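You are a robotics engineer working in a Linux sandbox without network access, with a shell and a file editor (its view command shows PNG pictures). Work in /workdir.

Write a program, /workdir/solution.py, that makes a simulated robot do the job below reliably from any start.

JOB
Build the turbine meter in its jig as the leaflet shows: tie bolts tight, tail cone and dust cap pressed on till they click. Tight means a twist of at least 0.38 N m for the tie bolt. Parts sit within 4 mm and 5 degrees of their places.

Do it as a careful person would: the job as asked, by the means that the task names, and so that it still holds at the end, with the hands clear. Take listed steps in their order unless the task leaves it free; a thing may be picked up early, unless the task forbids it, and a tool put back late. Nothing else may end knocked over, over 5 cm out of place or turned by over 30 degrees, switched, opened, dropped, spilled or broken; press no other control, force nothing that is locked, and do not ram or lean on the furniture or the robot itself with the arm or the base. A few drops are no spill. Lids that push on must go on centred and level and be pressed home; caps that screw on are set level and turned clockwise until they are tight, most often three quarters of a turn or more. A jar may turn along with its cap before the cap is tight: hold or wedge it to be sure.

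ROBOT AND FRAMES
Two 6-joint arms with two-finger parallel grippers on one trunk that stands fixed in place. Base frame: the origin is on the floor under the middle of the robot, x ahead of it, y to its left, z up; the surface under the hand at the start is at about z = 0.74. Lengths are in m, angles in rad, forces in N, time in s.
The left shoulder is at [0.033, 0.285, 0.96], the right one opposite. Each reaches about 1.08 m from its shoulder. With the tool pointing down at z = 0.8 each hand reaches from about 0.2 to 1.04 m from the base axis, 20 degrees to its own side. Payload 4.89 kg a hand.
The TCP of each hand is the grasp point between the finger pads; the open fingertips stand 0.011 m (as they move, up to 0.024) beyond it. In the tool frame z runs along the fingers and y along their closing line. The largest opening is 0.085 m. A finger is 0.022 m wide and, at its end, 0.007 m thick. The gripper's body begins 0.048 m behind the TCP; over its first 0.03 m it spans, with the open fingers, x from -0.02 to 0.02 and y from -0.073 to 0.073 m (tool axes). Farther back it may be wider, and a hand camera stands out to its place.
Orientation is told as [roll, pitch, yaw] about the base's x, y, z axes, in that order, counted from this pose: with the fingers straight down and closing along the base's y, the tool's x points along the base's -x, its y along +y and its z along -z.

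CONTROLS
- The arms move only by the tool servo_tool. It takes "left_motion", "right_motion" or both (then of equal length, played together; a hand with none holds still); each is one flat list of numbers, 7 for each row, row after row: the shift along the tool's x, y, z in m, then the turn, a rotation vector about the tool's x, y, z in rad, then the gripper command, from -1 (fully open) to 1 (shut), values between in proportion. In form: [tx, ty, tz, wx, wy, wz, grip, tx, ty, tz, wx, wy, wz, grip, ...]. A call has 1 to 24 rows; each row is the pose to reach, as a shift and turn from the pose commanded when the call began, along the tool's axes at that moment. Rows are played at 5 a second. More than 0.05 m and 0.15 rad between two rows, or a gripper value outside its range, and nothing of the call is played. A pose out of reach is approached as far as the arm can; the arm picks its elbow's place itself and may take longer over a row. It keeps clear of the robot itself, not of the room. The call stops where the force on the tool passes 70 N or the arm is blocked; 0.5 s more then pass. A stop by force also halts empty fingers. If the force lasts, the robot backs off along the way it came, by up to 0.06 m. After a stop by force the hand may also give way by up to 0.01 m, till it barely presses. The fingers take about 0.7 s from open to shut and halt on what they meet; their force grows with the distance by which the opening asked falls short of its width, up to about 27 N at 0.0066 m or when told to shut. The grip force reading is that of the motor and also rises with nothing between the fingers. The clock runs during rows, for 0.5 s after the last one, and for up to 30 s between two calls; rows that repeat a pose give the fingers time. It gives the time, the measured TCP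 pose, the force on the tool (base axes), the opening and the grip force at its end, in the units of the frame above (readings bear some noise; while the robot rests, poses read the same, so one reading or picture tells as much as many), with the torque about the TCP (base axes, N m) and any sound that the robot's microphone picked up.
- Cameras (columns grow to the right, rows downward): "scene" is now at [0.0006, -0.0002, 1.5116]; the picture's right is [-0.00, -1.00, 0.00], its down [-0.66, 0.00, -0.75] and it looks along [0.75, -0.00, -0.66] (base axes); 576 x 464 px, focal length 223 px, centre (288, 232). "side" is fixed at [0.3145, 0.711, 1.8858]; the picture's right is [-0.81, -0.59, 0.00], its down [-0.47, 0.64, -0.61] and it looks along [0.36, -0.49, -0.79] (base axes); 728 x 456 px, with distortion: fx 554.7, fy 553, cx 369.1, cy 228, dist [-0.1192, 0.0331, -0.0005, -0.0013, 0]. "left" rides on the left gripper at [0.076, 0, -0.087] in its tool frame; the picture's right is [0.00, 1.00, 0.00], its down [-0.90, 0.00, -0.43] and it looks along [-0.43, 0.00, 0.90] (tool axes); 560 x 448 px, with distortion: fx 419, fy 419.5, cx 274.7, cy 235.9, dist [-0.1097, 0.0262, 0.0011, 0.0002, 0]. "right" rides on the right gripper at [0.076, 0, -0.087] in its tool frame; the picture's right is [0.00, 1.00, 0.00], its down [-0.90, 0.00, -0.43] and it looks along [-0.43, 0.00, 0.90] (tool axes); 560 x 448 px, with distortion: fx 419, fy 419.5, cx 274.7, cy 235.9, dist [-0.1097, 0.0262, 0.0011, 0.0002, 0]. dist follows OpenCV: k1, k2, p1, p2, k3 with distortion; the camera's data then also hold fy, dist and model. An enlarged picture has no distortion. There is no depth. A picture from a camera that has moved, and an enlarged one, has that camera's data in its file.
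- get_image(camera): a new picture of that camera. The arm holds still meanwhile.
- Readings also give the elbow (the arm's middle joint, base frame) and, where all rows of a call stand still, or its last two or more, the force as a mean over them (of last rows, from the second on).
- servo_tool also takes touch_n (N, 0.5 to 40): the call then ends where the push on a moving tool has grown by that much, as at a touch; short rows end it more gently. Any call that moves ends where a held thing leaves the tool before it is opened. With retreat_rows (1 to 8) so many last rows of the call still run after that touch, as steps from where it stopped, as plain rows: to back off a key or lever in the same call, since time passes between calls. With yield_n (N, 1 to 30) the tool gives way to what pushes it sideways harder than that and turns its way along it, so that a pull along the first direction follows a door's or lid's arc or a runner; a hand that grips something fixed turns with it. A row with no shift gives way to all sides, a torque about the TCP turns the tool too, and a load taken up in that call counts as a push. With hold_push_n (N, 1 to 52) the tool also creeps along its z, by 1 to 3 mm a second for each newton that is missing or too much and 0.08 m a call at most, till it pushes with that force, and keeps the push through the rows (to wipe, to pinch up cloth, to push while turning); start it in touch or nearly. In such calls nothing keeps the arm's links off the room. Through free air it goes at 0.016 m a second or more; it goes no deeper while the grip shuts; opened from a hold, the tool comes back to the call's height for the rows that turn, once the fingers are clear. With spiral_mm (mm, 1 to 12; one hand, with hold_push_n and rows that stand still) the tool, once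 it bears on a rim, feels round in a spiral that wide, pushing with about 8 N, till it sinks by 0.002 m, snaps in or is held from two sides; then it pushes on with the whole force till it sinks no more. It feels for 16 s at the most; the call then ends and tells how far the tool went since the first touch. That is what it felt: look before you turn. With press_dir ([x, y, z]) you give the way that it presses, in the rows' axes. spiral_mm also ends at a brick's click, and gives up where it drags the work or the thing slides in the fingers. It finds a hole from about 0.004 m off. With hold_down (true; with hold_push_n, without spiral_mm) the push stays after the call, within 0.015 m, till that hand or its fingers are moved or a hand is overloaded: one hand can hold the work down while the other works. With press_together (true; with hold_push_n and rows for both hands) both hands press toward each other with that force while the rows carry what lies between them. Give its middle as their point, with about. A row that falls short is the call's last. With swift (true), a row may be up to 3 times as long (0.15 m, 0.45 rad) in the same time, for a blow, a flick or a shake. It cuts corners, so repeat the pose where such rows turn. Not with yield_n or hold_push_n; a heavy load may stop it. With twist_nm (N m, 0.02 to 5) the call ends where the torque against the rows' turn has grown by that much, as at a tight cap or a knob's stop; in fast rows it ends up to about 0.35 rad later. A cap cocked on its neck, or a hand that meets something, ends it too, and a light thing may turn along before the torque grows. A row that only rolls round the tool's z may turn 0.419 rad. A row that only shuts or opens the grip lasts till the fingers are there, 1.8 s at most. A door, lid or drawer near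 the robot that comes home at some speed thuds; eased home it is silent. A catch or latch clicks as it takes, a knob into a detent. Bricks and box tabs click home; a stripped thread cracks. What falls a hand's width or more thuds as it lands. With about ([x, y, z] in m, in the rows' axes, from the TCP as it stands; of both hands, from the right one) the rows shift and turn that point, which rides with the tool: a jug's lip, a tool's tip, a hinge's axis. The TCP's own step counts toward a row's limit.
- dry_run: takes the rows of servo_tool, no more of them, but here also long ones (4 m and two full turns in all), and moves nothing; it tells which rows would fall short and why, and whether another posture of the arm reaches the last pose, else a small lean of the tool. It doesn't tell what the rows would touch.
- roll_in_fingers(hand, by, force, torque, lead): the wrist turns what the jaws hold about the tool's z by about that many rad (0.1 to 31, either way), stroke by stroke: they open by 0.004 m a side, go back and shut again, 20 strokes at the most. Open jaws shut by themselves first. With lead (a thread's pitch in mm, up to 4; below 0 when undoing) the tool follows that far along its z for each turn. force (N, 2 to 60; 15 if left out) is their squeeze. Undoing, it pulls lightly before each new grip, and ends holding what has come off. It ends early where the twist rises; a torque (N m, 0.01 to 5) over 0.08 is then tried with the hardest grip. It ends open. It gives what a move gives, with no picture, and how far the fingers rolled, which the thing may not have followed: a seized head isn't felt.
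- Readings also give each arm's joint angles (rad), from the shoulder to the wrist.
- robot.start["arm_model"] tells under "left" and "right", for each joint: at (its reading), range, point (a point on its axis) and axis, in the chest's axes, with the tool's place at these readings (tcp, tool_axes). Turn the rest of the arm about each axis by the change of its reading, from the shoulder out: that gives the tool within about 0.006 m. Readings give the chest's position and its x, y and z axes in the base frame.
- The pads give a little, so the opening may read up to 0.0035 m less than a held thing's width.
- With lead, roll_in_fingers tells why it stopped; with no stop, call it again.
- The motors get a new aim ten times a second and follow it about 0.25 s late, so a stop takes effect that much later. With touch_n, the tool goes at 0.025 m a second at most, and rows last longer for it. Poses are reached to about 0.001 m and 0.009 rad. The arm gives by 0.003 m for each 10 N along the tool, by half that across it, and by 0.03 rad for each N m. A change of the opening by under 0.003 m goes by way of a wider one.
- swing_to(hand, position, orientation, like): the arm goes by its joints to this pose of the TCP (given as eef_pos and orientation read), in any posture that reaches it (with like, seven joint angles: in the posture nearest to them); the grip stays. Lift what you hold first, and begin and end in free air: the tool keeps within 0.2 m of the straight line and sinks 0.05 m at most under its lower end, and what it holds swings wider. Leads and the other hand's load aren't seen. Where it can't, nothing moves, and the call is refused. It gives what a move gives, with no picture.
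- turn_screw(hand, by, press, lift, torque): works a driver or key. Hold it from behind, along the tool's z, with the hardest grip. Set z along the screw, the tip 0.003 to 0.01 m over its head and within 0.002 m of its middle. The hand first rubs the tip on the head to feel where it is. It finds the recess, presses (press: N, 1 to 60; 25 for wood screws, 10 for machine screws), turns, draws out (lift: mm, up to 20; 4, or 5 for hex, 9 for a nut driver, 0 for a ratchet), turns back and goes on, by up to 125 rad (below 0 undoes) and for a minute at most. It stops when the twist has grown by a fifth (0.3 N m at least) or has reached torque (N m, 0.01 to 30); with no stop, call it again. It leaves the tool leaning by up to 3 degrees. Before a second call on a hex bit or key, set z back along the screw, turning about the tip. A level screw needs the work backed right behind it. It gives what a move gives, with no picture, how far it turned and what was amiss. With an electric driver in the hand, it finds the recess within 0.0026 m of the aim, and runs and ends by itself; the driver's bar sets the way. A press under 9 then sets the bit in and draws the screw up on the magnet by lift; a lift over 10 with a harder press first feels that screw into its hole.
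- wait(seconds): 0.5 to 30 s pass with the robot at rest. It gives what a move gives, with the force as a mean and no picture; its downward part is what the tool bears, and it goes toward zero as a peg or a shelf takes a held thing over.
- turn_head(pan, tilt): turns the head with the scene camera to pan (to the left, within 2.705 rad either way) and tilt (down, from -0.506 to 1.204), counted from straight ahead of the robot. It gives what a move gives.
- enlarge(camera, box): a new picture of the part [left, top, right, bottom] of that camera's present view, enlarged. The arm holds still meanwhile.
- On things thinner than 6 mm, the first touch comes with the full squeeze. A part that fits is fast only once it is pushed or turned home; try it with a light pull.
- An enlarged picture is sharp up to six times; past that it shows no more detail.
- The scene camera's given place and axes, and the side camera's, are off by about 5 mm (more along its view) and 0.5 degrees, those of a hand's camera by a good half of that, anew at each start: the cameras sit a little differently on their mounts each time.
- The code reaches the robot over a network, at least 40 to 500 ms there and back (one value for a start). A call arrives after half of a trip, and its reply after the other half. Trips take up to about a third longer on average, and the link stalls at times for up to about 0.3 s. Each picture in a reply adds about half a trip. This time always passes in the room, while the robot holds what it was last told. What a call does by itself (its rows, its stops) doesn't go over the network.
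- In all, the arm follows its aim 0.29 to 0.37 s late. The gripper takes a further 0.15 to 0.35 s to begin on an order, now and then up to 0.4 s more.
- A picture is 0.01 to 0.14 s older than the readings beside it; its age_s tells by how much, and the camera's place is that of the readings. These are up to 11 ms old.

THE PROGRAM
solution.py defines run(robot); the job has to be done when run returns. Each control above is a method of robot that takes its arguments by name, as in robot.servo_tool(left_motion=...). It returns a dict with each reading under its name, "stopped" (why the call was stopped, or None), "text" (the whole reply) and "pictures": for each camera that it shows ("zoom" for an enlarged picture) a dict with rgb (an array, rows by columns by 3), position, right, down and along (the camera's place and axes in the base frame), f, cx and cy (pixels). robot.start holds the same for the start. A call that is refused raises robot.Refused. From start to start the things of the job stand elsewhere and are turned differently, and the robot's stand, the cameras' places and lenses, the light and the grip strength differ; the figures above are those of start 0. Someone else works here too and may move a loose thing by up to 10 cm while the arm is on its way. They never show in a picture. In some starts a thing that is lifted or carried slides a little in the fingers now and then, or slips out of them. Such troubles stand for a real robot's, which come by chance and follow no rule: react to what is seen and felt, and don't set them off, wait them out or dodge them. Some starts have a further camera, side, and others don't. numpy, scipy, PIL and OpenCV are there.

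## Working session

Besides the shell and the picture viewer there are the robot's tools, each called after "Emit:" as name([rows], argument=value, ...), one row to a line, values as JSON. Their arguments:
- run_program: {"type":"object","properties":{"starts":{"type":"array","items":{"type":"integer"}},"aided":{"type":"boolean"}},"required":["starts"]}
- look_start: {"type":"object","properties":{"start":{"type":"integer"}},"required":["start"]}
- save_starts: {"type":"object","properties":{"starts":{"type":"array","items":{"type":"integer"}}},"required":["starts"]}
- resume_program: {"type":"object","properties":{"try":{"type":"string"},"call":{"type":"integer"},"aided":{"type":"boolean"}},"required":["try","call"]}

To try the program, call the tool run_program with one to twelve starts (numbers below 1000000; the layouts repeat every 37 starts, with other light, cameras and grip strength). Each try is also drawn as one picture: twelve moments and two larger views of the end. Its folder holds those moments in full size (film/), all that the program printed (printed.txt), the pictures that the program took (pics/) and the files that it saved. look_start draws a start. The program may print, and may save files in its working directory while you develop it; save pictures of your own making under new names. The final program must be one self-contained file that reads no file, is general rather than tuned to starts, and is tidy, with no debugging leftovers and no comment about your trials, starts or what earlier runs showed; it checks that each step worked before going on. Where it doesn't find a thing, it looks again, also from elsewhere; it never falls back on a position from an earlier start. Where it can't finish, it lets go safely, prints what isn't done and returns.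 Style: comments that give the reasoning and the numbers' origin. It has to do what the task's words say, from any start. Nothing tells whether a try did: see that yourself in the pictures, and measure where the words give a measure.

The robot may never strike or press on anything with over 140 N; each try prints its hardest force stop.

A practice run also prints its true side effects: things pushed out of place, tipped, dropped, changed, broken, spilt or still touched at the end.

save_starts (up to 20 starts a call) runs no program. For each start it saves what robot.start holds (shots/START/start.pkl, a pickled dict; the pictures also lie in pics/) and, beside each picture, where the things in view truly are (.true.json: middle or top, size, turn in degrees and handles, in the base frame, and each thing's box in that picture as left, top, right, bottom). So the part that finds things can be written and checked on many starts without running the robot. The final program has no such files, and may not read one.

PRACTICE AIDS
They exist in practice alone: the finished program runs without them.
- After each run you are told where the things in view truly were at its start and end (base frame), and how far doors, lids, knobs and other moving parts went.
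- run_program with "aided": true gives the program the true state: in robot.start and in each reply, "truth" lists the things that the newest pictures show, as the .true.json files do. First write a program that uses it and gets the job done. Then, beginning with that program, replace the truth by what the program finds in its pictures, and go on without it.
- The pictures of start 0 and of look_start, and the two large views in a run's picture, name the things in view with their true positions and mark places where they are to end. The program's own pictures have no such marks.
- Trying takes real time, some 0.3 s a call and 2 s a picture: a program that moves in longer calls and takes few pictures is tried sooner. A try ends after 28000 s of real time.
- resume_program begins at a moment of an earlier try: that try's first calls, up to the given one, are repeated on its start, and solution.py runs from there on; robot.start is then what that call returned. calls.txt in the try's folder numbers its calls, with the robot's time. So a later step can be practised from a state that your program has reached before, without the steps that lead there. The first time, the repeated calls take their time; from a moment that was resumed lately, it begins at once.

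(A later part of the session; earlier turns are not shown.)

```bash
                    least, best = cost + crowding + strain, Grasp(arm, hold, opening, seat)
        return best
EOF
cat > src/g_job.py <<'EOF'


# --------------------------------------------------------------------------
# Picking and placing
# --------------------------------------------------------------------------

class Hands(Bench):
    def approach(self, part, goal, stances):
        """Plans a grasp and hovers before it, till a look from there bears the plan out."""
        for _ in range(4):
            grasp, before = self.plan(part, goal, stances or part.stances()), part.frame
            if grasp is None:
                raise Awkward(f"no grasp suits the {part.name}")
            note("plan", part.name, grasp.arm.side, grasp.opening / MM, grasp.arm.posture(part.frame @ grasp.hold), part.frame @ grasp.hold, grasp.seat @ grasp.hold)
            hover = part.frame @ shifted(grasp.hold, way_in(grasp.hold) * HOVER)
            self.travel(grasp.arm, hover, grasp.opening)
            if not self.locate(grasp.arm, part):
                raise Trouble(f"the {part.name} is not where it was seen")
            change = inverse(before) @ part.frame
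            if np.linalg.norm(change[:3, 3]) < 3 * MM and np.linalg.norm(turn_vector(change)) < 4 * DEG:
                return grasp
        raise Trouble(f"the looks at the {part.name} don't agree")

    def pick(self, part, goal, stances=None):
        """Grips the part and lifts it. Gives the Grasp as it came out."""
        grasp = self.approach(part, goal, stances)
        arm, hold, way = grasp.arm, grasp.hold, way_in(grasp.hold)

        def back(distance):
            return part.frame @ shifted(hold, way * distance)

        # The pause just short of the part takes out the arm's play. Should the part have been
        # moved meanwhile, the fingers stop on it at 5 N.
        tips = (0, 0, tip_reach(part.width))
        if not arm.steer(back(part.zone[1] - part.tips + 6 * MM), tips, step=0.005, touch_n=5):
            arm.steer(back(0), tips, step=0.003, touch_n=5)
        short = (inverse(part.frame) @ arm.tool - hold)[:3, 3] @ way
        note("down", (inverse(part.frame) @ arm.tool - hold)[:3, 3] / MM, arm.reply["stopped"])
        if short < 2 * MM:
            arm.grip(0)
        note("grip", arm.opening / MM, arm.force, arm.read("grasp_force"))
        if not arm.holds(part.width):
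            arm.grip(grasp.opening)
            arm.move(back(HOVER))
            self.locate(arm, part)
            raise Trouble(f"the fingers didn't get the {part.name}")
        hold = inverse(part.frame) @ arm.tool
        hold = hold @ pose((0, (part.shape.middle - hold[:3, 3]) @ hold[:3, 1], 0))  # closing centres it
        part.frame, part.propped = None, False
        arm.move(shifted(arm.aim, UP * HOVER), step=0.01)
        self.mind(arm, part)
        return grasp._replace(hold=hold)

    def mind(self, arm, part):
        if not arm.holds(part.width) or "left the tool" in (arm.reply["stopped"] or ""):
            raise Trouble(f"the {part.name} slipped out of the fingers")

    def measure_hold(self, arm, part, hold):
        """How the part sits in the fingers now. It may have slid along the pads, and turned there."""
        shape = part.shape
        view = arm.look(part.middle(arm.tool @ inverse(hold)), 2 * shape.span + shape.height / 2 + 0.02)
        guess, pads = view.tool @ inverse(hold), carry(view.tool, (0, 0, tip_reach(part.width)))
        best = 0.0, guess
        for slid, turned in sorted(itertools.product((0, 3, 6, 9), (0, -6, 6, -12, 12, -20, 20)),
                                   key=lambda each: each[0] + abs(each[1])):
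            frame = nudged(guess, np.r_[-UP * slid * MM, view.tool[:3, 1] * turned * DEG], pads)
            frame = view.slide(shape, frame, 5 * MM, grain=0.3 * MM)[1]
            trial = refine([view], shape, frame, (5 * MM, 5 * MM, 1.5 * MM, 0.02, 0.1, 0.1), view.tool[:3, :3])
            if trial[0] > best[0] + 0.02:
                best = trial
            if best[0] > 0.8:
                break
        match, frame = best
        note("hold", part.name, match, view.tool[:3, :3].T @ (frame[:3, 3] - guess[:3, 3]) / MM, view.tool[:3, :3].T @ turn_vector(frame @ inverse(guess)) / DEG, view=view, shape=shape, fit=frame)
        if match < 0.4:
            raise Awkward(f"the {part.name} can't be made out in the fingers")
        if not shape.period:  # a round part's turn is ours to choose
            frame = pose(frame[:3, 3], swing(guess[:3, 2], frame[:3, 2]) @ guess[:3, :3])
        return inverse(frame) @ view.tool

    def bring(self, grasp, part, goal):
        """Carries the part to just over the goal, and measures it there. Gives the true Grasp."""
        arm, hold, _, seat = grasp
        for _ in range(3):
            over = shifted(seat, rising(seat) * (goal.entry + ABOVE)) @ hold
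            self.travel(arm, over, below=max(np.linalg.norm(hold[:3, 3]), 0.025))
            self.mind(arm, part)
            before, hold = hold, self.measure_hold(arm, part, hold)
            change = inverse(before) @ hold
            if np.linalg.norm(change[:3, 3]) < 4 * MM and np.linalg.norm(turn_vector(change)) < 3 * DEG:
                return grasp._replace(hold=hold, seat=seat)
            seat = self.best_seat(arm, part, hold, goal)[1]
            if seat is None:
                break
        raise Awkward(f"the {part.name} has slid too far in the fingers")

    def aim(self, grasp, goal):
        """Steers the part's foot to 3 mm over where it enters, and to within 0.5 mm of the axis."""
        arm, hold, _, seat = grasp
        foot = inverse(hold)[:3, 3]
        for height in np.array([8, 3, 3, 3]) * MM:
            spot = shifted(seat, rising(seat) * (goal.entry + height))
            arm.steer(spot @ hold, foot, step=0.004)
            error = carry(arm.tool, foot) - spot[:3, 3]
            if height < 5 * MM and np.hypot(*error[:2]) < 0.5 * MM:
                break
        note("aim", error / MM)

    def lower(self, grasp, part, goal):
        """Lowers the part till it bears. Gives the Grasp with which it went home."""
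        for attempt in range(4):
            grasp = self.bring(grasp, part, goal)
            arm, hold, _, seat = grasp
            self.aim(grasp, goal)
            self.mind(arm, part)
            clicks = arm.clicks

            def height():
                return (arm.tool @ inverse(hold))[2, 3] - seat[2, 3]

            def home():
                return height() < goal.drop + 1.5 * MM or arm.clicks > clicks

            # 2.5 mm too far makes about 4 N, as the arm gives.
            arm.move(shifted(seat, -rising(seat) * 2.5 * MM) @ hold, step=max(1.5 * MM, goal.entry / 40), touch_n=6)
            note("lowered", ((arm.tool @ inverse(hold))[:3, 3] - seat[:3, 3]) / MM, arm.force, brief(arm.reply))
            self.mind(arm, part)
            if not home() and (attempt > 0 or part.shape in (CONE, CAP)):
                if part.shape in (CONE, CAP) and height() < 6 * MM:
                    arm.move(shifted(seat, -UP * 0.012) @ hold, step=1 * MM, touch_n=20)
                    note("pressed", height() / MM, arm.force, brief(arm.reply))
                    return grasp
                arm.take(self.robot.servo_tool(**{arm.side + "_motion": [0, 0, 0, 0, 0, 0, 1] * 2}, hold_push_n=8, spiral_mm=3, press_dir=[float(x) for x in -arm.aim[2, :3]]))
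                note("spiral", height() / MM, arm.force, brief(arm.reply))
            if home():
                return grasp
            arm.move(shifted(arm.aim, rising(seat) * (goal.entry + ABOVE - height())), step=0.005)
        raise Awkward(f"the {part.name} doesn't go home")

    def release(self, grasp, part):
        arm, hold, _, seat = grasp
        arm.move(shifted(arm.tool, UP * 0.5 * MM))
        arm.grip(part.width + 8 * MM)
        arm.move(shifted(arm.aim, seat[:3, :3] @ way_in(hold) * RETREAT), step=0.012)

    def check(self, arm, part, seat):
        """Measures where the part has come to rest, and says whether that is on the seat."""
        view = self.close_view(arm, part, seat, 0.015)
        frame = view.slide(part.shape, seat, 2 * MM, grain=0.3 * MM)[1]
        match, free = refine([view], part.shape, frame, (2 * MM, 2 * MM, 2 * MM, 0.1, 0.1, 0.1))
        offset = part.middle(free) - part.middle(seat)
        lean = np.linalg.norm(np.cross(free[:3, 2], seat[:3, 2]))
        # Knowing the height makes the place the more exact.
        part.frame, part.propped = refine([view], part.shape, frame, STANDING)[1], True
        note("check", part.name, match, offset / MM, lean / DEG, (inverse(self.board) @ part.frame)[:3, 3] / MM, turn_vector(free @ inverse(seat))[2] / DEG, view=view, shape=part.shape, fit=free)
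        return match > MATCHED and np.linalg.norm(offset) < 3 * MM and lean < 3.5 * DEG

    def put(self, grasp, part, goal):
        """Puts the held part on the goal, and checks that it is there."""
        grasp = self.lower(grasp, part, goal)
        self.release(grasp, part)
        if not self.check(grasp.arm, part, grasp.seat):
            note("NOT SEATED")
            print("not seated:", part.name)
        return grasp


# --------------------------------------------------------------------------
# The job
# --------------------------------------------------------------------------

# The leaflet's order, with the height of each part's foot over the board and how
# far it may drop onto its seat (mm).
STEPS = [("gasket", 14, 6), ("inlet spool", 18, 0), ("flow straightener", 28, 14),
         ("gasket", 48, 6), ("shaft carrier", 52, 0),
         ("bearing", 78, 0), ("rotor", 86, 0), ("bearing", 100, 0), ("tail cone", 108, 0),
         ("gasket", 66, 6), ("clear housing", 70, 0), ("pick-up collar", 80, 0),
         ("gasket", 120, 6), ("outlet flange", 124, 0)]
CAP_HEIGHT = 149
BOLT_START = 13 * MM  # a bolt's foot, resting on the thread in the base


class Job(Hands):
    def find(self, name):
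        """A loose part of this name whose place is known."""
        for _ in range(4):
            for part in self.loose:
                if part.name == name and part.frame is not None:
                    return part
            self.survey()
        raise Trouble(f"the {name} can't be found")

    def fit(self, name, frame, drop):
        """Fits a part of this name to the stack."""
        for attempt in range(6):
            part = self.find(name)
            goal = self.goal(part, frame, self.stack, part.shape.period, drop)
            try:
                self.put(self.pick(part, goal), part, goal)
            except Awkward:
                raise
            except Trouble as trouble:
                note("TROUBLE", trouble)
                print(trouble)
                for arm in self.arms:
                    if arm.asked == 0:
                        arm.look()
                        arm.grip(part.width + 8 * MM)
                continue
            self.loose.remove(part)
            self.stack.append(part)
            return part
        raise Trouble(f"the {name} is not fitted")

    def stack_up(self, name, height, drop):
        """Fits a part on the meter's axis."""
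        host = [thing for thing in self.stack if thing.shape in (BASE, SPOOL, CARRIER, HOUSING, FLANGE)][-1]
        place = (inverse(self.board) @ host.frame)[:2, 3]
        # The spigots leave about 1 mm of play, of which 0.4 mm keep the stack from wandering.
        if name in ("inlet spool", "shaft carrier", "clear housing", "outlet flange"):
            place -= unit(place) * min(np.linalg.norm(place), 0.4 * MM)
        yaw = np.pi if name == "pick-up collar" else 0  # the leaflet shows its probe at the front
        return self.fit(name, self.board @ pose((*place, height * MM), about_z(yaw)), drop * MM)

    def set_bolt(self, flange, angle):
        """Sets a bolt through the flange's lug into the base's."""
        hole = carry(self.board, about_z(angle) @ [BOLT_CIRCLE, 0, BOLT_START])
        lugs = carry(flange.frame, [about_z(each) @ [BOLT_CIRCLE, 0, 0.012] for each in LUG_ANGLES])
        lug = min(lugs, key=lambda each: np.linalg.norm(each - hole))
        return self.fit("tie bolt", pose(hole, swing(UP, unit(lug - hole))), 3 * MM)
EOF
python3 - <<'EOF'
s=open('/workdir/src/a_head.py').read()
s=s.replace('''    """A step did not work; the text says what was seen or felt."""
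''','''    """A step did not work; the text says what was seen or felt."""


class Awkward(Trouble):
    """The part is at hand, but can't go to its place as it lies or is held."""
''')
open('/workdir/src/a_head.py','w').write(s)
s=open('/workdir/dev/log.py').read()
s=s.replace("screens=[(SHAPE_NAMES[id(s)], f) for s, f in view.screens]","screens=[(SHAPE_NAMES[id(t.shape)], t.frame) for t in view.screens]")
a=s.index('SIMPLE = '); b=s.index('def brief')
s=s[:a]+s[b:]
s=s.replace('''def brief(reply):
    return " | ".join(l for l''','''def brief(reply):
    return " | ".join(l.split("; the commanded")[0] for l''').replace('"wrist_force", "_moment"','"wrist_force", "_moment", "mean force"')
open('/workdir/dev/log.py','w').write(s)
s=open('/workdir/dev/ev.py').read()
s=s.replace("[(getattr(sol,s),f) for s,f in e['screens']]","[Thing(getattr(sol,s),f) for s,f in e['screens']]")
open('/workdir/dev/ev.py','w').write(s)
EOF
cat > dev/fake.py <<'EOF'
"""Offline: plan all steps from the true layout, to check the planner."""
from dv import *
import sol
sol.note=lambda *a,**k:None
class R: pass
def job_for(s):
    r=R(); r.start=pickle.load(open('/workdir/shots/%d/start.pkl'%s,'rb')); j=Job(r)
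    j.board=pickle.load(open('/workdir/runs/008_start%d/log.pkl'%s,'rb'))['board']
    j.workers=[a for a in j.arms if np.hypot(*(j.board[:3,3]-a.shoulder)[:2])<0.97]
    for p,T in zip(j.loose,pickle.load(open('/workdir/dev/layout%d.pkl'%s,'rb'))): p.frame=T
    j.furnish()
    return j
def tell(part,g):
    if g is None: return part.name[-5:]+' NONE'
    return '%s %s p%.0f r%.0f/%.0f%s'%(part.name[-4:],g.arm.side[0],np.arcsin(-g.hold[2,0])/DEG,g.arm.posture(part.frame@g.hold)[1]/DEG,g.arm.posture(g.seat@g.hold)[1]/DEG,' narrow' if g.opening-part.width<0.01 else '')
if __name__=='__main__':
  for s in map(int,sys.argv[1:]):
    j=job_for(s); out=[]; t0=time.time()
    def fit(name,frame,drop):
        part=j.find(name); goal=j.goal(part,frame,j.stack,part.shape.period,drop); g=j.plan(part,goal,part.stances())
        out.append(tell(part,g)); part.frame=frame; j.loose.remove(part); j.stack.append(part); return part
    j.fit=fit
    for st in STEPS: fl=j.stack_up(*st)
    for a in LUG_ANGLES: j.set_bolt(fl,a)
    key=j.find('hex key'); out.append('\n   ')
    for sl in j.sleeves:
        key.frame=j.board@KEY_PLACE
        g=j.plan(key,j.goal(key,sl.frame,[sl],None,0),key.stances()); out.append(tell(key,g))
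        if g:
            key.frame=g.seat; side=[(abs(abs(p) - 55) / 20, key.grasp(y * DEG, p * DEG)) for y in (-90, 90) for p in (-60, -55, -50, 50, 55, 60)]
            out.append(tell(key,j.plan(key,j.goal(key,j.board@KEY_PLACE,j.rails,2*np.pi,0),side)))
    j.stack_up('dust cap',149,0)
    print(s,'%.0fs'%(time.time()-t0),' | '.join(out),flush=True)
EOF
dev/build.sh dev/log.py; export OMP_NUM_THREADS=1 OPENBLAS_NUM_THREADS=1; cd dev; python3 fake.py 0 1 3 8
```

```text
0 5s sket r p-0 r2/-3 | pool l p-0 r-1/-6 | ener l p8 r-5/-7 | sket l p-0 r1/-6 | rier l p-0 r6/-6 | ring r p-8 r143/-3 | otor r p8 r-7/-3 | ring r p-0 r4/-3 | cone r p-0 r-1/-3 | sket r p-0 r-3/-3 | sing r p-0 r-5/-3 | llar r p-0 r-74/-33 | sket l p-0 r-5/-6 | ange l p8 r0/24 | bolt r p8 r-0/-2 | bolt r p-0 r3/-36 | bolt r p-0 r6/-1 | 
    |  key r p55 r-71/-0 |  key r p55 r-0/-71 |  key r p55 r-71/2 |  key r p55 r2/-71 |  key r p55 r-71/5 |  key r p55 r5/-71 |  cap r p16 r2/-3
1 8s sket r p-0 r1/-5 | pool l p-0 r-4/4 | ener r p8 r-69/-5 | sket l p-0 r-3/4 | rier l p-0 r6/4 | ring r p-0 r-3/-5 | otor l p-0 r5/4 | ring r p24 r-1/-5 | cone r p-0 r-20/-5 | sket l p-0 r7/4 | sing l p8 r2/5 | llar r p8 r18/117 | sket l p-0 r6/4 | ange l p8 r-13/20 | bolt r p16 r27/11 | bolt r p16 r-1/39 | bolt r p8 r2/-3 | 
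    |  key r p55 r-76/-3 |  key r p55 r-3/-76 |  key r p55 r-76/-1 |  key r p55 r-1/-76 |  key r p55 r-76/2 |  key r p55 r2/-76 |  cap r p8 r-2/-5
3 3s sket r p-0 r-6/-5 | pool r p-0 r-5/-5 | ener r p-0 r0/-5 | sket r p-0 r-1/-5 | rier r p-0 r-1/-5 | ring r p-0 r2/-5 | otor r p-0 r5/-5 | ring r p-0 r5/-5 | cone r p-0 r-4/-5 | sket r p-0 r3/-5 | sing r p-0 r3/-5 | llar r p-0 r-15/25 | sket r p-0 r-7/-5 | ange r p-0 r-2/-5 | bolt r p-0 r7/-4 | bolt r p-0 r-3/-40 | bolt r p-0 r2/-2 | 
    |  key r p55 r-55/7 | x key NONE |  key r p55 r-55/-3 |  key r p50 r-3/-51 |  key r p55 r-55/3 | x key NONE |  cap r p-0 r1/-5
8 9s sket r p-0 r1/-5 | pool l p-0 r4/4 | ener r p8 r1/-5 | sket l p-0 r-4/4 | rier l p-0 r24/4 | ring l p8 r-11/4 | otor r p-0 r-53/-5 | ring l p16 r0/4 | cone r p16 r14/-5 | sket l p-0 r6/4 | sing l p-0 r-7/4 | llar r p-8 r105/-63 narrow | sket l p-0 r6/4 | ange l p8 r-7/35 | bolt r p16 r27/11 | bolt r p16 r-1/39 | bolt r p8 r2/-3 | 
    |  key r p55 r-76/-3 |  key r p55 r-3/-76 |  key r p55 r-76/-1 |  key r p55 r-1/-76 |  key r p55 r-76/2 |  key r p55 r2/-76 |  cap r p8 r-8/-5
```

```bash
cd /workdir; ls; ls src dev; wc -l src/*.py; cat dev/build.sh; cat dev/log.py
```

```text
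dev
pics
runs
shots
solution.py
src
start0
dev:
blob.py
build.sh
cal1.py
cal2.py
col.py
col2.py
dv.py
ev.py
fake.py
fix0.pkl
geo.py
geo2.py
geo3.py
hand.py
k1.py
layout0.pkl
layout1.pkl
layout10.pkl
layout11.pkl
layout2.pkl
layout3.pkl
layout4.pkl
layout5.pkl
layout6.pkl
layout7.pkl
layout8.pkl
layout9.pkl
lib0.py
log.py
mk9.py
mont.py
orth.py
s1.py
sol.py
src_v1
t1.py
t2.py
t3.py
t4.py
v0.py

src:
a_head.py
b_shapes.py
c_vision.py
d_hand.py
e_board.py
e_parts.py
f_bench.py
g_job.py
   99 src/a_head.py
  192 src/b_shapes.py
  208 src/c_vision.py
  219 src/d_hand.py
  123 src/e_board.py
  141 src/e_parts.py
  249 src/f_bench.py
  230 src/g_job.py
 1461 total
#!/bin/bash
# build.sh [tail.py]: the clean program goes to dev/sol.py; solution.py gets it plus a development tail
cd /workdir; cat src/*.py > dev/sol.py; cat dev/sol.py $@ > solution.py


# ---- development aids
import pickle, time
np.set_printoptions(suppress=True, precision=2, linewidth=200)
LOG = {"views": [], "events": [], "moves": [], "lines": []}
STATE = {}
SHAPE_NAMES = {id(v): k for k, v in list(globals().items()) if isinstance(v, Shape)}
_look, _take = Arm.look, Arm.take
def _logged_look(self, *a, **k):
    v = _look(self, *a, **k)
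    LOG["views"].append(dict(side=self.side, jpg=cv2.imencode(".png", v.rgb[..., ::-1])[1], f=v.f, centre=v.centre, tool=v.tool,
                             opening=v.opening, mount=self.mount, clock=self.reply["clock"]))
    v.number = len(LOG["views"]) - 1
    return v
def _logged_take(self, reply, *a, **k):
    _take(self, reply, *a, **k)
    STATE["clock"] = reply["clock"]
    LOG["moves"].append(dict(side=self.side, goal=a[0] if a else None, tool=self.tool, joints=self.read("joint angles"), force=self.force,
                             moment=self.read("moment"), opening=self.opening, text=reply["text"], clock=reply["clock"], stopped=reply["stopped"]))
Arm.look, Arm.take = _logged_look, _logged_take
def _fmt(x):
    if isinstance(x, np.ndarray) and x.shape == (4, 4):
        up = x if x[2, 2] > 0 else x @ pose(axes=TOOL_DOWN)
        return "(%.1f %.1f %.1f l%.1f y%.0f)" % (*x[:3, 3] * 1000, lean_of(up) / DEG, yaw_of(up) / DEG)
    if isinstance(x, np.ndarray) and x.ndim == 0:
        x = float(x)
    if isinstance(x, (np.ndarray, tuple, list)):
        return "[" + " ".join(_fmt(y) for y in x) + "]"
    if isinstance(x, (float, np.floating)):
        return "%.2f" % x
    return str(x).replace("\n", " | ")
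def note(*a, view=None, shape=None, fit=None):
    line = "%5.0f " % STATE.get("clock", 0) + " ".join(_fmt(x) for x in a)
    if view is not None:
        line += " #%d" % view.number
        LOG["events"].append(dict(what=a[0], name=a[1], view=view.number, shape=SHAPE_NAMES.get(id(shape)), fit=fit, line=line,
                                  screens=[(SHAPE_NAMES[id(t.shape)], t.frame) for t in view.screens]))
    LOG["lines"].append(line)
def save_log(job=None):
    if job is not None and job.board is not None:
        LOG["board"] = job.board
        LOG["mounts"] = {a.side: a.mount for a in job.arms}
    pickle.dump(LOG, open("log.pkl", "wb"))
    open("notes.txt", "w").write("\n".join(LOG["lines"]) + "\n")

class Counting:
    """Counts the calls, so that snapshots can be matched with calls.txt."""
    def __init__(self, robot, count=0): self._robot, self.count = robot, count
    def __getattr__(self, name):
        thing = getattr(self._robot, name)
        if name in ("start", "Refused"): return thing
        def call(**k):
            self.count += 1
            return thing(**k)
        return call
def brief(reply):
    return " | ".join(l.split("; the commanded")[0] for l in reply["text"].split("\n") if l.strip() and not any(w in l for w in ("joints allow", "eef_pos", "orientation:", "elbow", "joint angles", "chest", "head pan", "clock", "grip_width", "grasp_force", "wrist_force", "_moment", "mean force")))
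```

```bash
cd /workdir; cat src/a_head.py src/b_shapes.py
```

```text
"""Builds the turbine meter in its jig, in the order of the leaflet.

The head camera finds the board, the hand cameras find the parts on it. Each
part is measured by fitting the edges of its model to an enlarged picture three
times: where it lies, how it sits in the fingers, and where it has come to rest
on the stack. The last fit checks the step and gives the aim of the next one.

Lengths are in m and angles in rad, except in the tables of shapes (mm). A pose
is a 4 x 4 matrix. A part's frame has its origin in the middle of its foot and z
up along its axis.
"""
import collections
import functools
import itertools

import cv2
import numpy as np
from scipy.optimize import least_squares
from scipy.spatial.transform import Rotation

MM = 1e-3
DEG = np.pi / 180
UP = np.array([0.0, 0.0, 1.0])
TOOL_DOWN = np.diag([-1.0, 1.0, -1.0])  # the tool's axes at orientation [0, 0, 0]


class Trouble(Exception):
    """A step did not work; the text says what was seen or felt."""


class Awkward(Trouble):
    """The part is at hand, but can't go to its place as it lies or is held."""


# --------------------------------------------------------------------------
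# Poses
# --------------------------------------------------------------------------

def turn(vector):
    return cv2.Rodrigues(np.asarray(vector, float))[0]


def turn_vector(matrix):
    return Rotation.from_matrix(matrix[:3, :3]).as_rotvec()


def about_z(angle):
    return turn([0, 0, angle])


def pose(place=(0, 0, 0), axes=np.eye(3)):
    out = np.eye(4)
    out[:3, :3], out[:3, 3] = axes, place
    return out


def inverse(frame):
    return pose(-frame[:3, :3].T @ frame[:3, 3], frame[:3, :3].T)


def carry(frame, points):
    """Points given in the frame, in the axes that the frame is given in."""
    return np.asarray(points, float) @ frame[:3, :3].T + frame[:3, 3]


def shifted(frame, shift):
    return pose(frame[:3, 3] + shift, frame[:3, :3])


def unit(vectors):
    vectors = np.asarray(vectors, float)
    return vectors / (np.linalg.norm(vectors, axis=-1, keepdims=True) + 1e-12)


def swing(start, end):
    """The smallest rotation that takes one direction to another."""
    axis = np.cross(start, end)
    angle = np.arctan2(np.linalg.norm(axis), np.dot(start, end))
    return turn(angle * unit(axis + [1e-9, 0, 0]))


def lean_of(frame):
    return np.arccos(np.clip(frame[2, 2], -1, 1))


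def yaw_of(frame):
    """The turn about the vertical that is left once the lean is taken out."""
    level = swing(frame[:3, 2], UP) @ frame[:3, :3]
    return np.arctan2(level[1, 0], level[0, 0])


def wrap(angle, period=2 * np.pi):
    return (angle + period / 2) % period - period / 2


def apart(first, second):
    """The level distance between two poses."""
    return np.linalg.norm(first[:2, 3] - second[:2, 3])


# --------------------------------------------------------------------------
# Shapes. All sizes were measured in calibrated pictures from several sides.
# --------------------------------------------------------------------------

class Piece:
    """A solid of revolution.

    outline: the corners (r, z) of its section, anticlockwise, in mm.
    rings: the circles (r, z) that show as edges in a picture.
    """
    CELL = 0.2  # mm; the grid in which the section is looked up

    def __init__(self, outline, rings, place=(0, 0, 0), axes=np.eye(3), clear=False):
        self.frame = pose(np.array(place) * MM, axes)
        self.clear = clear
        corners = np.array(outline, float)
        self.size = corners.max(0) * MM
        # The section is shrunk by a cell, so that an edge doesn't hide itself.
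        cells = np.round(corners / self.CELL).astype(np.int32) + [0, 2]
        section = np.zeros(cells.max(0)[::-1] + 3, np.uint8)
        self.section = cv2.erode(cv2.fillPoly(section, [cells], 1), np.ones((3, 3)))
        self.rings = self.dotted(rings)
        # Any other corner shows only where one of its two faces is turned away.
        faces = unit((np.roll(corners, -1, 0) - corners)[:, ::-1] * [1, -1])
        self.folds = self.dotted([(*corner, *faces[k - 1], *faces[k])
                                  for k, corner in enumerate(outline)
                                  if corner not in rings and corner[0] > corners[:, 0].min()], 7)
        # Outward faces give the contour: (r, z, the normal's r and z) every 1.5 mm.
        skin = []
        for start, end in zip(corners, np.roll(corners, -1, 0)):
            run = end - start
            count = int(np.linalg.norm(run) / 1.5) if run[1] > 0 else 0
            skin += [(*(start + run * (k + 0.5) / count) * MM, *unit([run[1], -run[0]]))
                     for k in range(count)]
        self.skin = np.array(skin).reshape(-1, 4)
        # The surface as points 3 mm apart, to keep the hands clear of it.
        a, r, z = np.array([(angle, *spot) for start, end in zip(corners, np.roll(corners, -1, 0))
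                            for spot in np.linspace(start, end, 1 + int(np.hypot(*end - start) / 3), False)
                            for angle in np.linspace(0, 2 * np.pi, 1 + int(2 * spot[0]), False)]).T
        self.cloud = carry(self.frame, np.c_[r * np.cos(a), r * np.sin(a), z] * MM)

    @staticmethod
    def dotted(circles, columns=3):
        """Rows (angle, r, z, ...) for a point every 2 mm or so round each circle."""
        return np.array([(angle, r * MM, z * MM, *rest) for r, z, *rest in circles
                         for angle in np.linspace(0, 2 * np.pi, max(36, int(3 * r)), False)]
                        ).reshape(-1, columns)

    def edges(self, eye):
        """Points on the rings and on the contour as seen from eye, and their tangents."""
        eye = carry(inverse(self.frame), eye)
        a, r, z, out, up, next_out, next_up = self.folds.T
        level, rise = eye[0] * np.cos(a) + eye[1] * np.sin(a) - r, eye[2] - z
        folded = (out * level + up * rise) * (next_out * level + next_up * rise) < 0
        a, r, z = np.vstack([self.rings, self.folds[folded, :3]]).T
        points = [np.c_[r * np.cos(a), r * np.sin(a), z]]
        tangents = [np.c_[-np.sin(a), np.cos(a), 0 * a]]
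        r, z, out, up = self.skin.T
        # On the contour the normal is square to the line of sight.
        cosine = (r * out - (eye[2] - z) * up) / (out * np.hypot(*eye[:2]) + 1e-9)
        seen = abs(cosine) < 0.97
        r, z, out, up = self.skin[seen].T
        for sign in (-1, 1):
            a = np.arctan2(eye[1], eye[0]) + sign * np.arccos(cosine[seen])
            points.append(np.c_[r * np.cos(a), r * np.sin(a), z])
            tangents.append(np.c_[-up * np.cos(a), -up * np.sin(a), out])
        return carry(self.frame, np.vstack(points)), np.vstack(tangents) @ self.frame[:3, :3].T

    def holds(self, points):
        local = carry(inverse(self.frame), points) / (self.CELL * MM)
        rows, columns = self.section.shape
        row = np.clip(local[..., 2] + 2.5, 0, rows - 1).astype(int)
        column = np.minimum(np.hypot(local[..., 0], local[..., 1]) + 0.5, columns - 1)
        return self.section[row, column.astype(int)] > 0


class Shape:
    """A round core, and pieces and straight edges (mm) that stand out from it.

    hull: pieces that take up room but have no edges to go by.
    period: the turn after which the shape looks the same; None if it is round.
    """
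    SIGHT = np.cumsum(np.linspace(0.7, 3, 36)) * MM  # steps along a line of sight

    def __init__(self, core, extras=(), lines=(), period=None, hull=()):
        self.core, self.extras, self.period = list(core), list(extras), period
        self.body = self.core + list(hull)
        self.cloud = np.vstack([piece.cloud for piece in self.body + self.extras])
        self.radius = max(piece.size[0] for piece in self.body)
        self.height = self.cloud[:, 2].max()
        self.middle = UP * self.height / 2
        self.span = np.hypot(*self.cloud[:, :2].T).max()
        self.lines = np.array([(start + (end - start) * (k + 0.5) / count, unit(end - start))
                               for start, end in np.reshape(lines, (-1, 2, 3)) * MM
                               for count in [1 + int(np.linalg.norm(end - start) / (2 * MM))]
                               for k in range(count)]).reshape(-1, 2, 3)

    def edges(self, eye, whole=True):
        """The edge points that an eye (in the shape's frame) sees, and their tangents.

        whole: with all that stands out from the core, whose turn must then be known.
        """
        whole = whole or not self.core
        found = [piece.edges(eye) for piece in self.core + self.extras * whole]
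        found += [(self.lines[:, 0], self.lines[:, 1])] * whole
        points, tangents = (np.vstack(each) for each in zip(*found))
        seen = ~self.hides(points, eye, whole)
        return points[seen], tangents[seen]

    def hides(self, points, eye, whole=True):
        sight = points[:, None] + unit(eye - points)[:, None] * self.SIGHT[:, None]
        hidden = np.zeros(len(points), bool)
        for piece in self.body + self.extras * whole:
            if not piece.clear:
                hidden |= piece.holds(sight).any(1)
        return hidden


def tube(inner, outer, low, high):
    return [(inner, low), (outer, low), (outer, high), (inner, high)]


def spigot(z):
    """The chamfered steel collar, 10 mm high, that centres the next part."""
    top = [(19, z + 8.8), (17.8, z + 10), (17, z + 10), (16.3, z + 9.3)]
    return Piece([(16.3, z), (19, z)] + top, top + [(19, z)])


def lugs(thickness, mouth, bore, depth):
    """The three bolt lugs of a flange, and their straight upper edges."""
    pieces, lines = [], []
    for angle in LUG_ANGLES:
        axes = about_z(angle)
        hole = [(mouth, thickness), (bore, thickness - depth)]
        pieces.append(Piece([(bore, 0), (11, 0), (11, thickness)] + hole,
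                            [(11, thickness)] + hole, axes @ [BOLT_CIRCLE / MM, 0, 0]))
        lines += [[axes @ (x, y, thickness) for x in (28, 43)] for y in (-11, 11)]
    return dict(extras=pieces, lines=lines, period=2 * np.pi / 3)


def bent_hexagon(long, short, bend, corner):
    """The hex key, standing on its long arm, with the short one along x."""
    tilts = np.r_[0, 0, 30, 60, 90, 90] * DEG
    path = np.c_[bend - bend * np.cos(tilts), 0 * tilts, long - bend + bend * np.sin(tilts)]
    path[0, 2], path[-1, 0] = 0, short
    section = np.array([about_z(angle) @ [corner, 0, 0] for angle in np.arange(7) * 60 * DEG])
    rings = [spot + section @ turn([0, tilt, 0]).T for spot, tilt in zip(path, tilts)]
    lines = [(a[k], b[k]) for a, b in zip(rings, rings[1:]) for k in range(6)]
    lines += [ring[k:k + 2] for ring in (rings[0], rings[-1]) for k in range(6)]
    rods = [Piece(tube(0, 0.87 * corner, 0, np.linalg.norm(b - a)), [], a, swing(UP, unit(b - a)))
            for a, b in zip(path, path[1:])]
    return Shape([], lines=lines, period=2 * np.pi, hull=rods)


BOLT_CIRCLE = 43 * MM
LUG_ANGLES = np.array([0, 120, -120]) * DEG
ALONG_X = turn([0, np.pi / 2, 0])

BASE = Shape([Piece(tube(16.3, 29, 0, 14), [(29, 14)]), spigot(14)], **lugs(14, 7, 3.9, 3))
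GASKET = Shape([Piece(tube(20, 25, 0, 4), [(20, 4), (25, 3.8), (25, 0.3)])])
SPOOL = Shape([Piece(tube(16.3, 25, 0, 29.7), [(25, 29.7), (25, 0)]), spigot(30)])
STRAIGHTENER = Shape([Piece(tube(0, 15.8, 0.6, 29.6),
                            [(15.8, 29.6), (14.4, 30), (8, 30), (7, 30)])])
CARRIER = Shape([Piece(tube(16.3, 25, 0, 13.8), [(25, 13.8), (25, 0)]), spigot(14),
                 Piece([(0, 16), (6, 16), (6, 25.5), (2.5, 25.5), (2.5, 63), (1.5, 64), (0, 64)],
                       [(6, 25.5)])])
BEARING = Shape([Piece([(2.7, 0), (8, 0), (8, 7.7), (3.8, 8), (2.7, 6.9)],
                       [(8, 7.7), (6.6, 8), (4.8, 8), (3.8, 8), (2.7, 6.9), (8, 0)])])
ROTOR = Shape([Piece([(2.7, 0), (8, 0), (8, 14), (3.8, 14), (2.7, 12.9)],
                     [(8, 14), (3.8, 14), (2.7, 12.9)])],
              hull=[Piece(tube(7, 15, 0.5, 13), [])])  # the blades
CONE = Shape([Piece([(0, 0), (8, 0), (8, 11.5), (6.2, 15), (2, 18), (0, 18)], [(8, 0), (8, 7.5)])])
HOUSING = Shape([Piece(tube(16.3, 29, 0, 9.5), [(29, 9.5), (16.3, 9.5), (25, 9.5)]),
                 Piece(tube(16.3, 25, 9.5, 49.3), [(25, 49.3)], clear=True), spigot(50)])
COLLAR = Shape([Piece(tube(25.6, 29.5, 0, 14), [(29.5, 14), (25.6, 14)])],
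               [Piece([(0, 0), (5, 0), (5, 11), (5.9, 11), (5.9, 20), (4.9, 21), (0, 21)], [(5.9, 11)],
                      (29.5, 0, 7), ALONG_X)], period=2 * np.pi)
FLANGE = Shape([Piece(tube(16.3, 29, 0, 12), [(29, 12)]),
                Piece([(16.3, 12), (20, 12), (20, 34.8), (18.8, 36), (16.3, 36)],
                      [(20, 34.8), (18.8, 36), (16.3, 36), (20, 12)])], **lugs(12, 5.2, 4.2, 1))
CAP = Shape([Piece(tube(0, 22.9, 0, 13.4), [(22.9, 13.4), (22.9, 0)])])
BOLT = Shape([Piece([(0, 0), (4, 0), (4, 130), (6.5, 130), (6.5, 138), (0, 138)],
                    [(6.5, 138), (6.5, 130), (4, 0)])])

KEY = bent_hexagon(91, 32.5, 10, 3.4)

JIG_PINS = Shape([], hull=[Piece(tube(0, 3.2, 0, 12), [], about_z(angle) @ [43, y, 0])
                           for angle in LUG_ANGLES for y in (-14.5, 14.5)])
PEG = Shape([Piece(tube(0, 22, 0, 9), []), Piece(tube(0, 18.5, 9, 15), [(18.5, 15)])])
SLEEVE = Shape([Piece(tube(4.3, 7.2, 0, 55), [(7.2, 55)])])
RAIL = Shape([], hull=[Piece(tube(0, 5, 0, 55), [], (-27.5, 0, 5), ALONG_X)])
```

```bash
cd /workdir; cat src/c_vision.py
```

```text
# --------------------------------------------------------------------------
# Fitting shapes to pictures
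# --------------------------------------------------------------------------

class View:
    """An undistorted picture with its camera's pose (x right, y down, z ahead)."""
    DIRECTIONS = 12  # edges are sorted by direction in steps of 15 degrees

    def __init__(self, picture, camera=None, tool=None, opening=None):
        self.rgb, self.f = picture["rgb"], picture["f"]
        self.centre = np.array([picture["cx"], picture["cy"]]) - 0.5
        if "dist" in picture:
            lens = np.diag([self.f, picture.get("fy", self.f), 1.0])
            ideal = np.diag([self.f, self.f, 1.0])
            lens[:2, 2] = ideal[:2, 2] = self.centre
            self.rgb = cv2.undistort(self.rgb, lens, np.array(picture["dist"]), None, ideal)
        self.camera = given_camera(picture) if camera is None else camera
        self.tool, self.opening = tool, opening
        self.image = cv2.GaussianBlur(self.rgb.astype(np.float32), (0, 0), 0.8)
        # A root evens out contrast, so that black parts show their edges too.
        self.image = 16 * np.sqrt(self.image + 4)
        self.size = np.array(self.rgb.shape[1::-1])
        self.screens = []  # things that may hide what is fitted
        self.unexplained = np.ones(self.rgb.shape[:2], np.float32)
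        self._maps = {}

    @property
    def eye(self):
        return self.camera[:3, 3]

    def project(self, points):
        local = (np.asarray(points) - self.eye) @ self.camera[:3, :3]
        return self.f * local[..., :2] / np.maximum(local[..., 2:], 1e-3) + self.centre

    def rays(self, pixels):
        flat = (np.asarray(pixels, float) - self.centre) / self.f
        return np.concatenate([flat, np.ones_like(flat[..., :1])], -1) @ self.camera[:3, :3].T

    def on_level(self, pixels, z):
        rays = self.rays(pixels)
        return self.eye + rays * (z - self.eye[2]) / rays[..., 2:]

    def scale(self, point):
        """Pixels to the metre at this point."""
        return self.f / max((point - self.eye) @ self.camera[:3, 2], 0.02)

    def shows(self, points, border=4):
        """Whether points lie in the picture and not behind the camera's own fingers."""
        pixels = self.project(points)
        inside = ((pixels > border) & (pixels < self.size - 1 - border)).all(-1)
        if self.tool is None:
            return inside
        to_tool = inverse(self.tool)
        eye = carry(to_tool, self.eye)
        ray = carry(to_tool, points) - eye + 1e-9
        for low, high in finger_boxes(self.opening):
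            enter, leave = (low - 0.5 * MM - eye) / ray, (high + 0.5 * MM - eye) / ray
            first = np.minimum(enter, leave).max(-1)
            inside &= (first > np.maximum(enter, leave).min(-1)) | (first > 1)
        return inside

    def outline(self, shape, frame, whole=True, border=4):
        """The shape's visible edge points: in the room, as pixels, and their normals there."""
        points, tangents = shape.edges(carry(inverse(frame), self.eye), whole)
        points, tangents = carry(frame, points), tangents @ frame[:3, :3].T
        seen = self.shows(points, border)
        for screen in self.screens:
            local = inverse(screen.frame)
            seen &= ~screen.shape.hides(carry(local, points), carry(local, self.eye))
        points, pixels = points[seen], self.project(points[seen])
        along = unit(self.project(points + 0.1 * MM * tangents[seen]) - pixels)
        return points, pixels, along[:, ::-1] * [1, -1]

    def nearest_edges(self, pixels, normals, reach):
        """How far along each normal the likeliest edge lies, and whether there is one."""
        steps = np.arange(-np.ceil(reach) - 1.5, np.ceil(reach) + 1.6, 0.5)
        lines = []
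        for aside in (-1.5, 0, 1.5):
            spots = (pixels + aside * normals[:, ::-1] * [1, -1])[:, None]
            spots = (spots + steps[:, None] * normals[:, None]).astype(np.float32)
            lines.append(cv2.remap(self.image, spots, None, cv2.INTER_LINEAR,
                                   borderMode=cv2.BORDER_REPLICATE))
        mean = sum(lines) / 3
        across = np.linalg.norm(mean[:, 2:] - mean[:, :-2], axis=-1)
        along = np.linalg.norm(lines[2] - lines[0], axis=-1)[:, 2:-2] / 3
        before, here, after, steps = across[:, :-2], across[:, 1:-1], across[:, 2:], steps[2:-2]
        # An edge is a peak above the grain that runs within 25 degrees of the model's.
        peak = (here >= before) & (here > after) & (here > 2) & (along < 0.47 * here)
        merit = peak * np.sqrt(here) * np.exp(-(steps / reach) ** 2 * 1.5)
        best = np.arange(len(pixels)), merit.argmax(1)
        bend = np.minimum(before[best] - 2 * here[best] + after[best], -1e-6)
        offsets = steps[best[1]] + np.clip(0.25 * (before[best] - after[best]) / bend, -0.5, 0.5)
        return offsets, merit[best] > 0

    def tint(self, pixels):
        """The logarithms of red and of blue against green; shade leaves them alone."""
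        colours = np.log(cv2.remap(self.rgb, pixels.astype(np.float32), None, cv2.INTER_LINEAR) + 8.0)
        return colours[..., [0, 2]] - colours[..., [1]]

    def explain(self, cloud):
        """Takes the edges of a known thing out of later searches."""
        pixels = np.round(self.project(cloud[self.shows(cloud)])).astype(int)
        if len(pixels):
            dots = np.ones_like(self.unexplained)
            dots[pixels[:, 1], pixels[:, 0]] = 0
            width = 1 + 2 * int(3 * MM * self.scale(cloud.mean(0)))
            self.unexplained *= cv2.erode(dots, np.ones((width, width)))
            self._maps = {}

    def edge_maps(self, shrink):
        """For each direction, how much each pixel of the shrunk picture is an edge of it."""
        if shrink not in self._maps:
            small, wanted = (cv2.resize(each, None, fx=1 / shrink, fy=1 / shrink,
                                        interpolation=cv2.INTER_AREA)
                             for each in (self.image, self.unexplained))
            dx, dy = (cv2.Sobel(small, -1, *order) / 8 for order in ((1, 0), (0, 1)))
            xx, xy, yy = (dx * dx).sum(-1), (dx * dy).sum(-1), (dy * dy).sum(-1)
            power = xx + yy + 1e-6
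            # Shading makes a broad slope; an edge stands out from the slope round it.
            ridge = np.maximum(np.sqrt(power) - 0.85 * cv2.blur(np.sqrt(power), (5, 5)), 0)
            strength = wanted * ridge ** 2 / (ridge ** 2 + 0.8)
            maps = []
            for angle in np.arange(self.DIRECTIONS) * np.pi / self.DIRECTIONS:
                c, s = np.cos(angle), np.sin(angle)
                share = (c * c * xx + 2 * c * s * xy + s * s * yy) / power
                maps.append(cv2.GaussianBlur((strength * share ** 6).astype(np.float32),
                                             (0, 0), 0.8))
            self._maps[shrink] = maps
        return self._maps[shrink]

    def slide(self, shape, frame, doubt, whole=True, grain=0.6 * MM):
        """Slides the outline over the picture by up to doubt. Gives the best match and pose."""
        middle = carry(frame, shape.middle)
        shrink = max(1, int(round(grain * self.scale(middle))))
        maps = self.edge_maps(shrink)
        # What lies outside the picture counts as not matched, or any scrap would do.
        _, pixels, normals = self.outline(shape, frame, whole, border=-np.inf)
        if len(pixels) < 12:
            return 0.0, frame
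        every = 1 + len(pixels) // 250
        cells = np.round((pixels[::every] + 0.5) / shrink - 0.5).astype(int)
        kinds = np.arctan2(normals[::every, 1], normals[::every, 0]) / np.pi * self.DIRECTIONS
        reach = int(doubt * self.scale(middle) / shrink)
        total = np.zeros((2 * reach + 1, 2 * reach + 1), np.float32)
        for (u, v), kind in zip(cells, np.round(kinds).astype(int) % self.DIRECTIONS):
            left, top = max(u - reach, 0), max(v - reach, 0)
            patch = maps[kind][top:max(v + reach + 1, 0), left:max(u + reach + 1, 0)]
            left, top = left - u + reach, top - v + reach
            total[top:top + patch.shape[0], left:left + patch.shape[1]] += patch
        _, match, _, corner = cv2.minMaxLoc(total)
        pixel = self.project(middle) + (np.array(corner) - reach) * shrink
        return match / len(cells), shifted(frame, self.on_level(pixel, middle[2]) - middle)


def given_camera(picture):
    axes = np.column_stack([picture[name] for name in ("right", "down", "along")])
    return pose(picture["position"], Rotation.from_matrix(axes).as_matrix())


def edge_equations(view, shape, frame, pivot, reach, whole=True):
    """Linear equations for a shift and a turn about pivot that puts the outline on its edges.

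    Gives the rows, their right sides in pixels, and for each outline point whether an
    edge lies within 0.25 mm of it.
    """
    points, pixels, normals = view.outline(shape, frame, whole)
    if len(points) == 0:
        return np.zeros((0, 6)), np.zeros(0), np.zeros(0, bool)
    scale = view.scale(points.mean(0))
    reach = max(reach * scale, 1.5)
    offsets, found = view.nearest_edges(pixels, normals, reach)
    depth = (points - view.eye) @ view.camera[:3, 2]
    away = -((pixels - view.centre) * normals).sum(1) / view.f
    pull = np.c_[normals, away] @ view.camera[:3, :3].T * (view.f / depth)[:, None]
    weights = found / np.sqrt(1 + (offsets / (0.3 * reach)) ** 2)
    rows = np.c_[pull, np.cross(points - pivot, pull)] * weights[:, None]
    return rows, offsets * weights, found & (abs(offsets) < max(0.25 * MM * scale, 0.8))


def nudged(frame, step, pivot):
    """The frame after a shift and a turn about pivot."""
    rotation = turn(step[3:])
    return pose(pivot + step[:3] + rotation @ (frame[:3, 3] - pivot), rotation @ frame[:3, :3])


FREE = (20 * MM, 20 * MM, 20 * MM, 0.5, 0.5, 0.5)
STANDING = (20 * MM, 20 * MM, 0.01 * MM, 1e-4, 1e-4, 0.5)
COARSE_TO_FINE = np.array([1.2, 0.9, 0.7, 0.5, 0.4, 0.3, 0.3, 0.25]) * MM


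def refine(views, shape, frame, slack=FREE, axes=np.eye(3), whole=True, reaches=COARSE_TO_FINE):
    """Fits the pose to the edges. Gives the share of the outline that is matched, and the pose.

    slack: how far the pose may be from the first guess, along and about the given axes.
    """
    # Neighbouring edge points err together, so each counts as good to about 2 pixels.
    spring = 2 * np.kron(np.eye(2), axes.T) / np.array(slack)[:, None]
    moved = np.zeros(6)
    for reach in reaches:
        pivot = carry(frame, shape.middle)
        rows, sides, matched = zip(*[edge_equations(view, shape, frame, pivot, reach, whole)
                                     for view in views])
        step = np.linalg.lstsq(np.vstack([*rows, spring]),
                               np.concatenate([*sides, -spring @ moved]), rcond=None)[0]
        frame, moved = nudged(frame, step, pivot), moved + step
    return min(each.mean() if len(each) >= 20 else 0.0 for each in matched), frame
```

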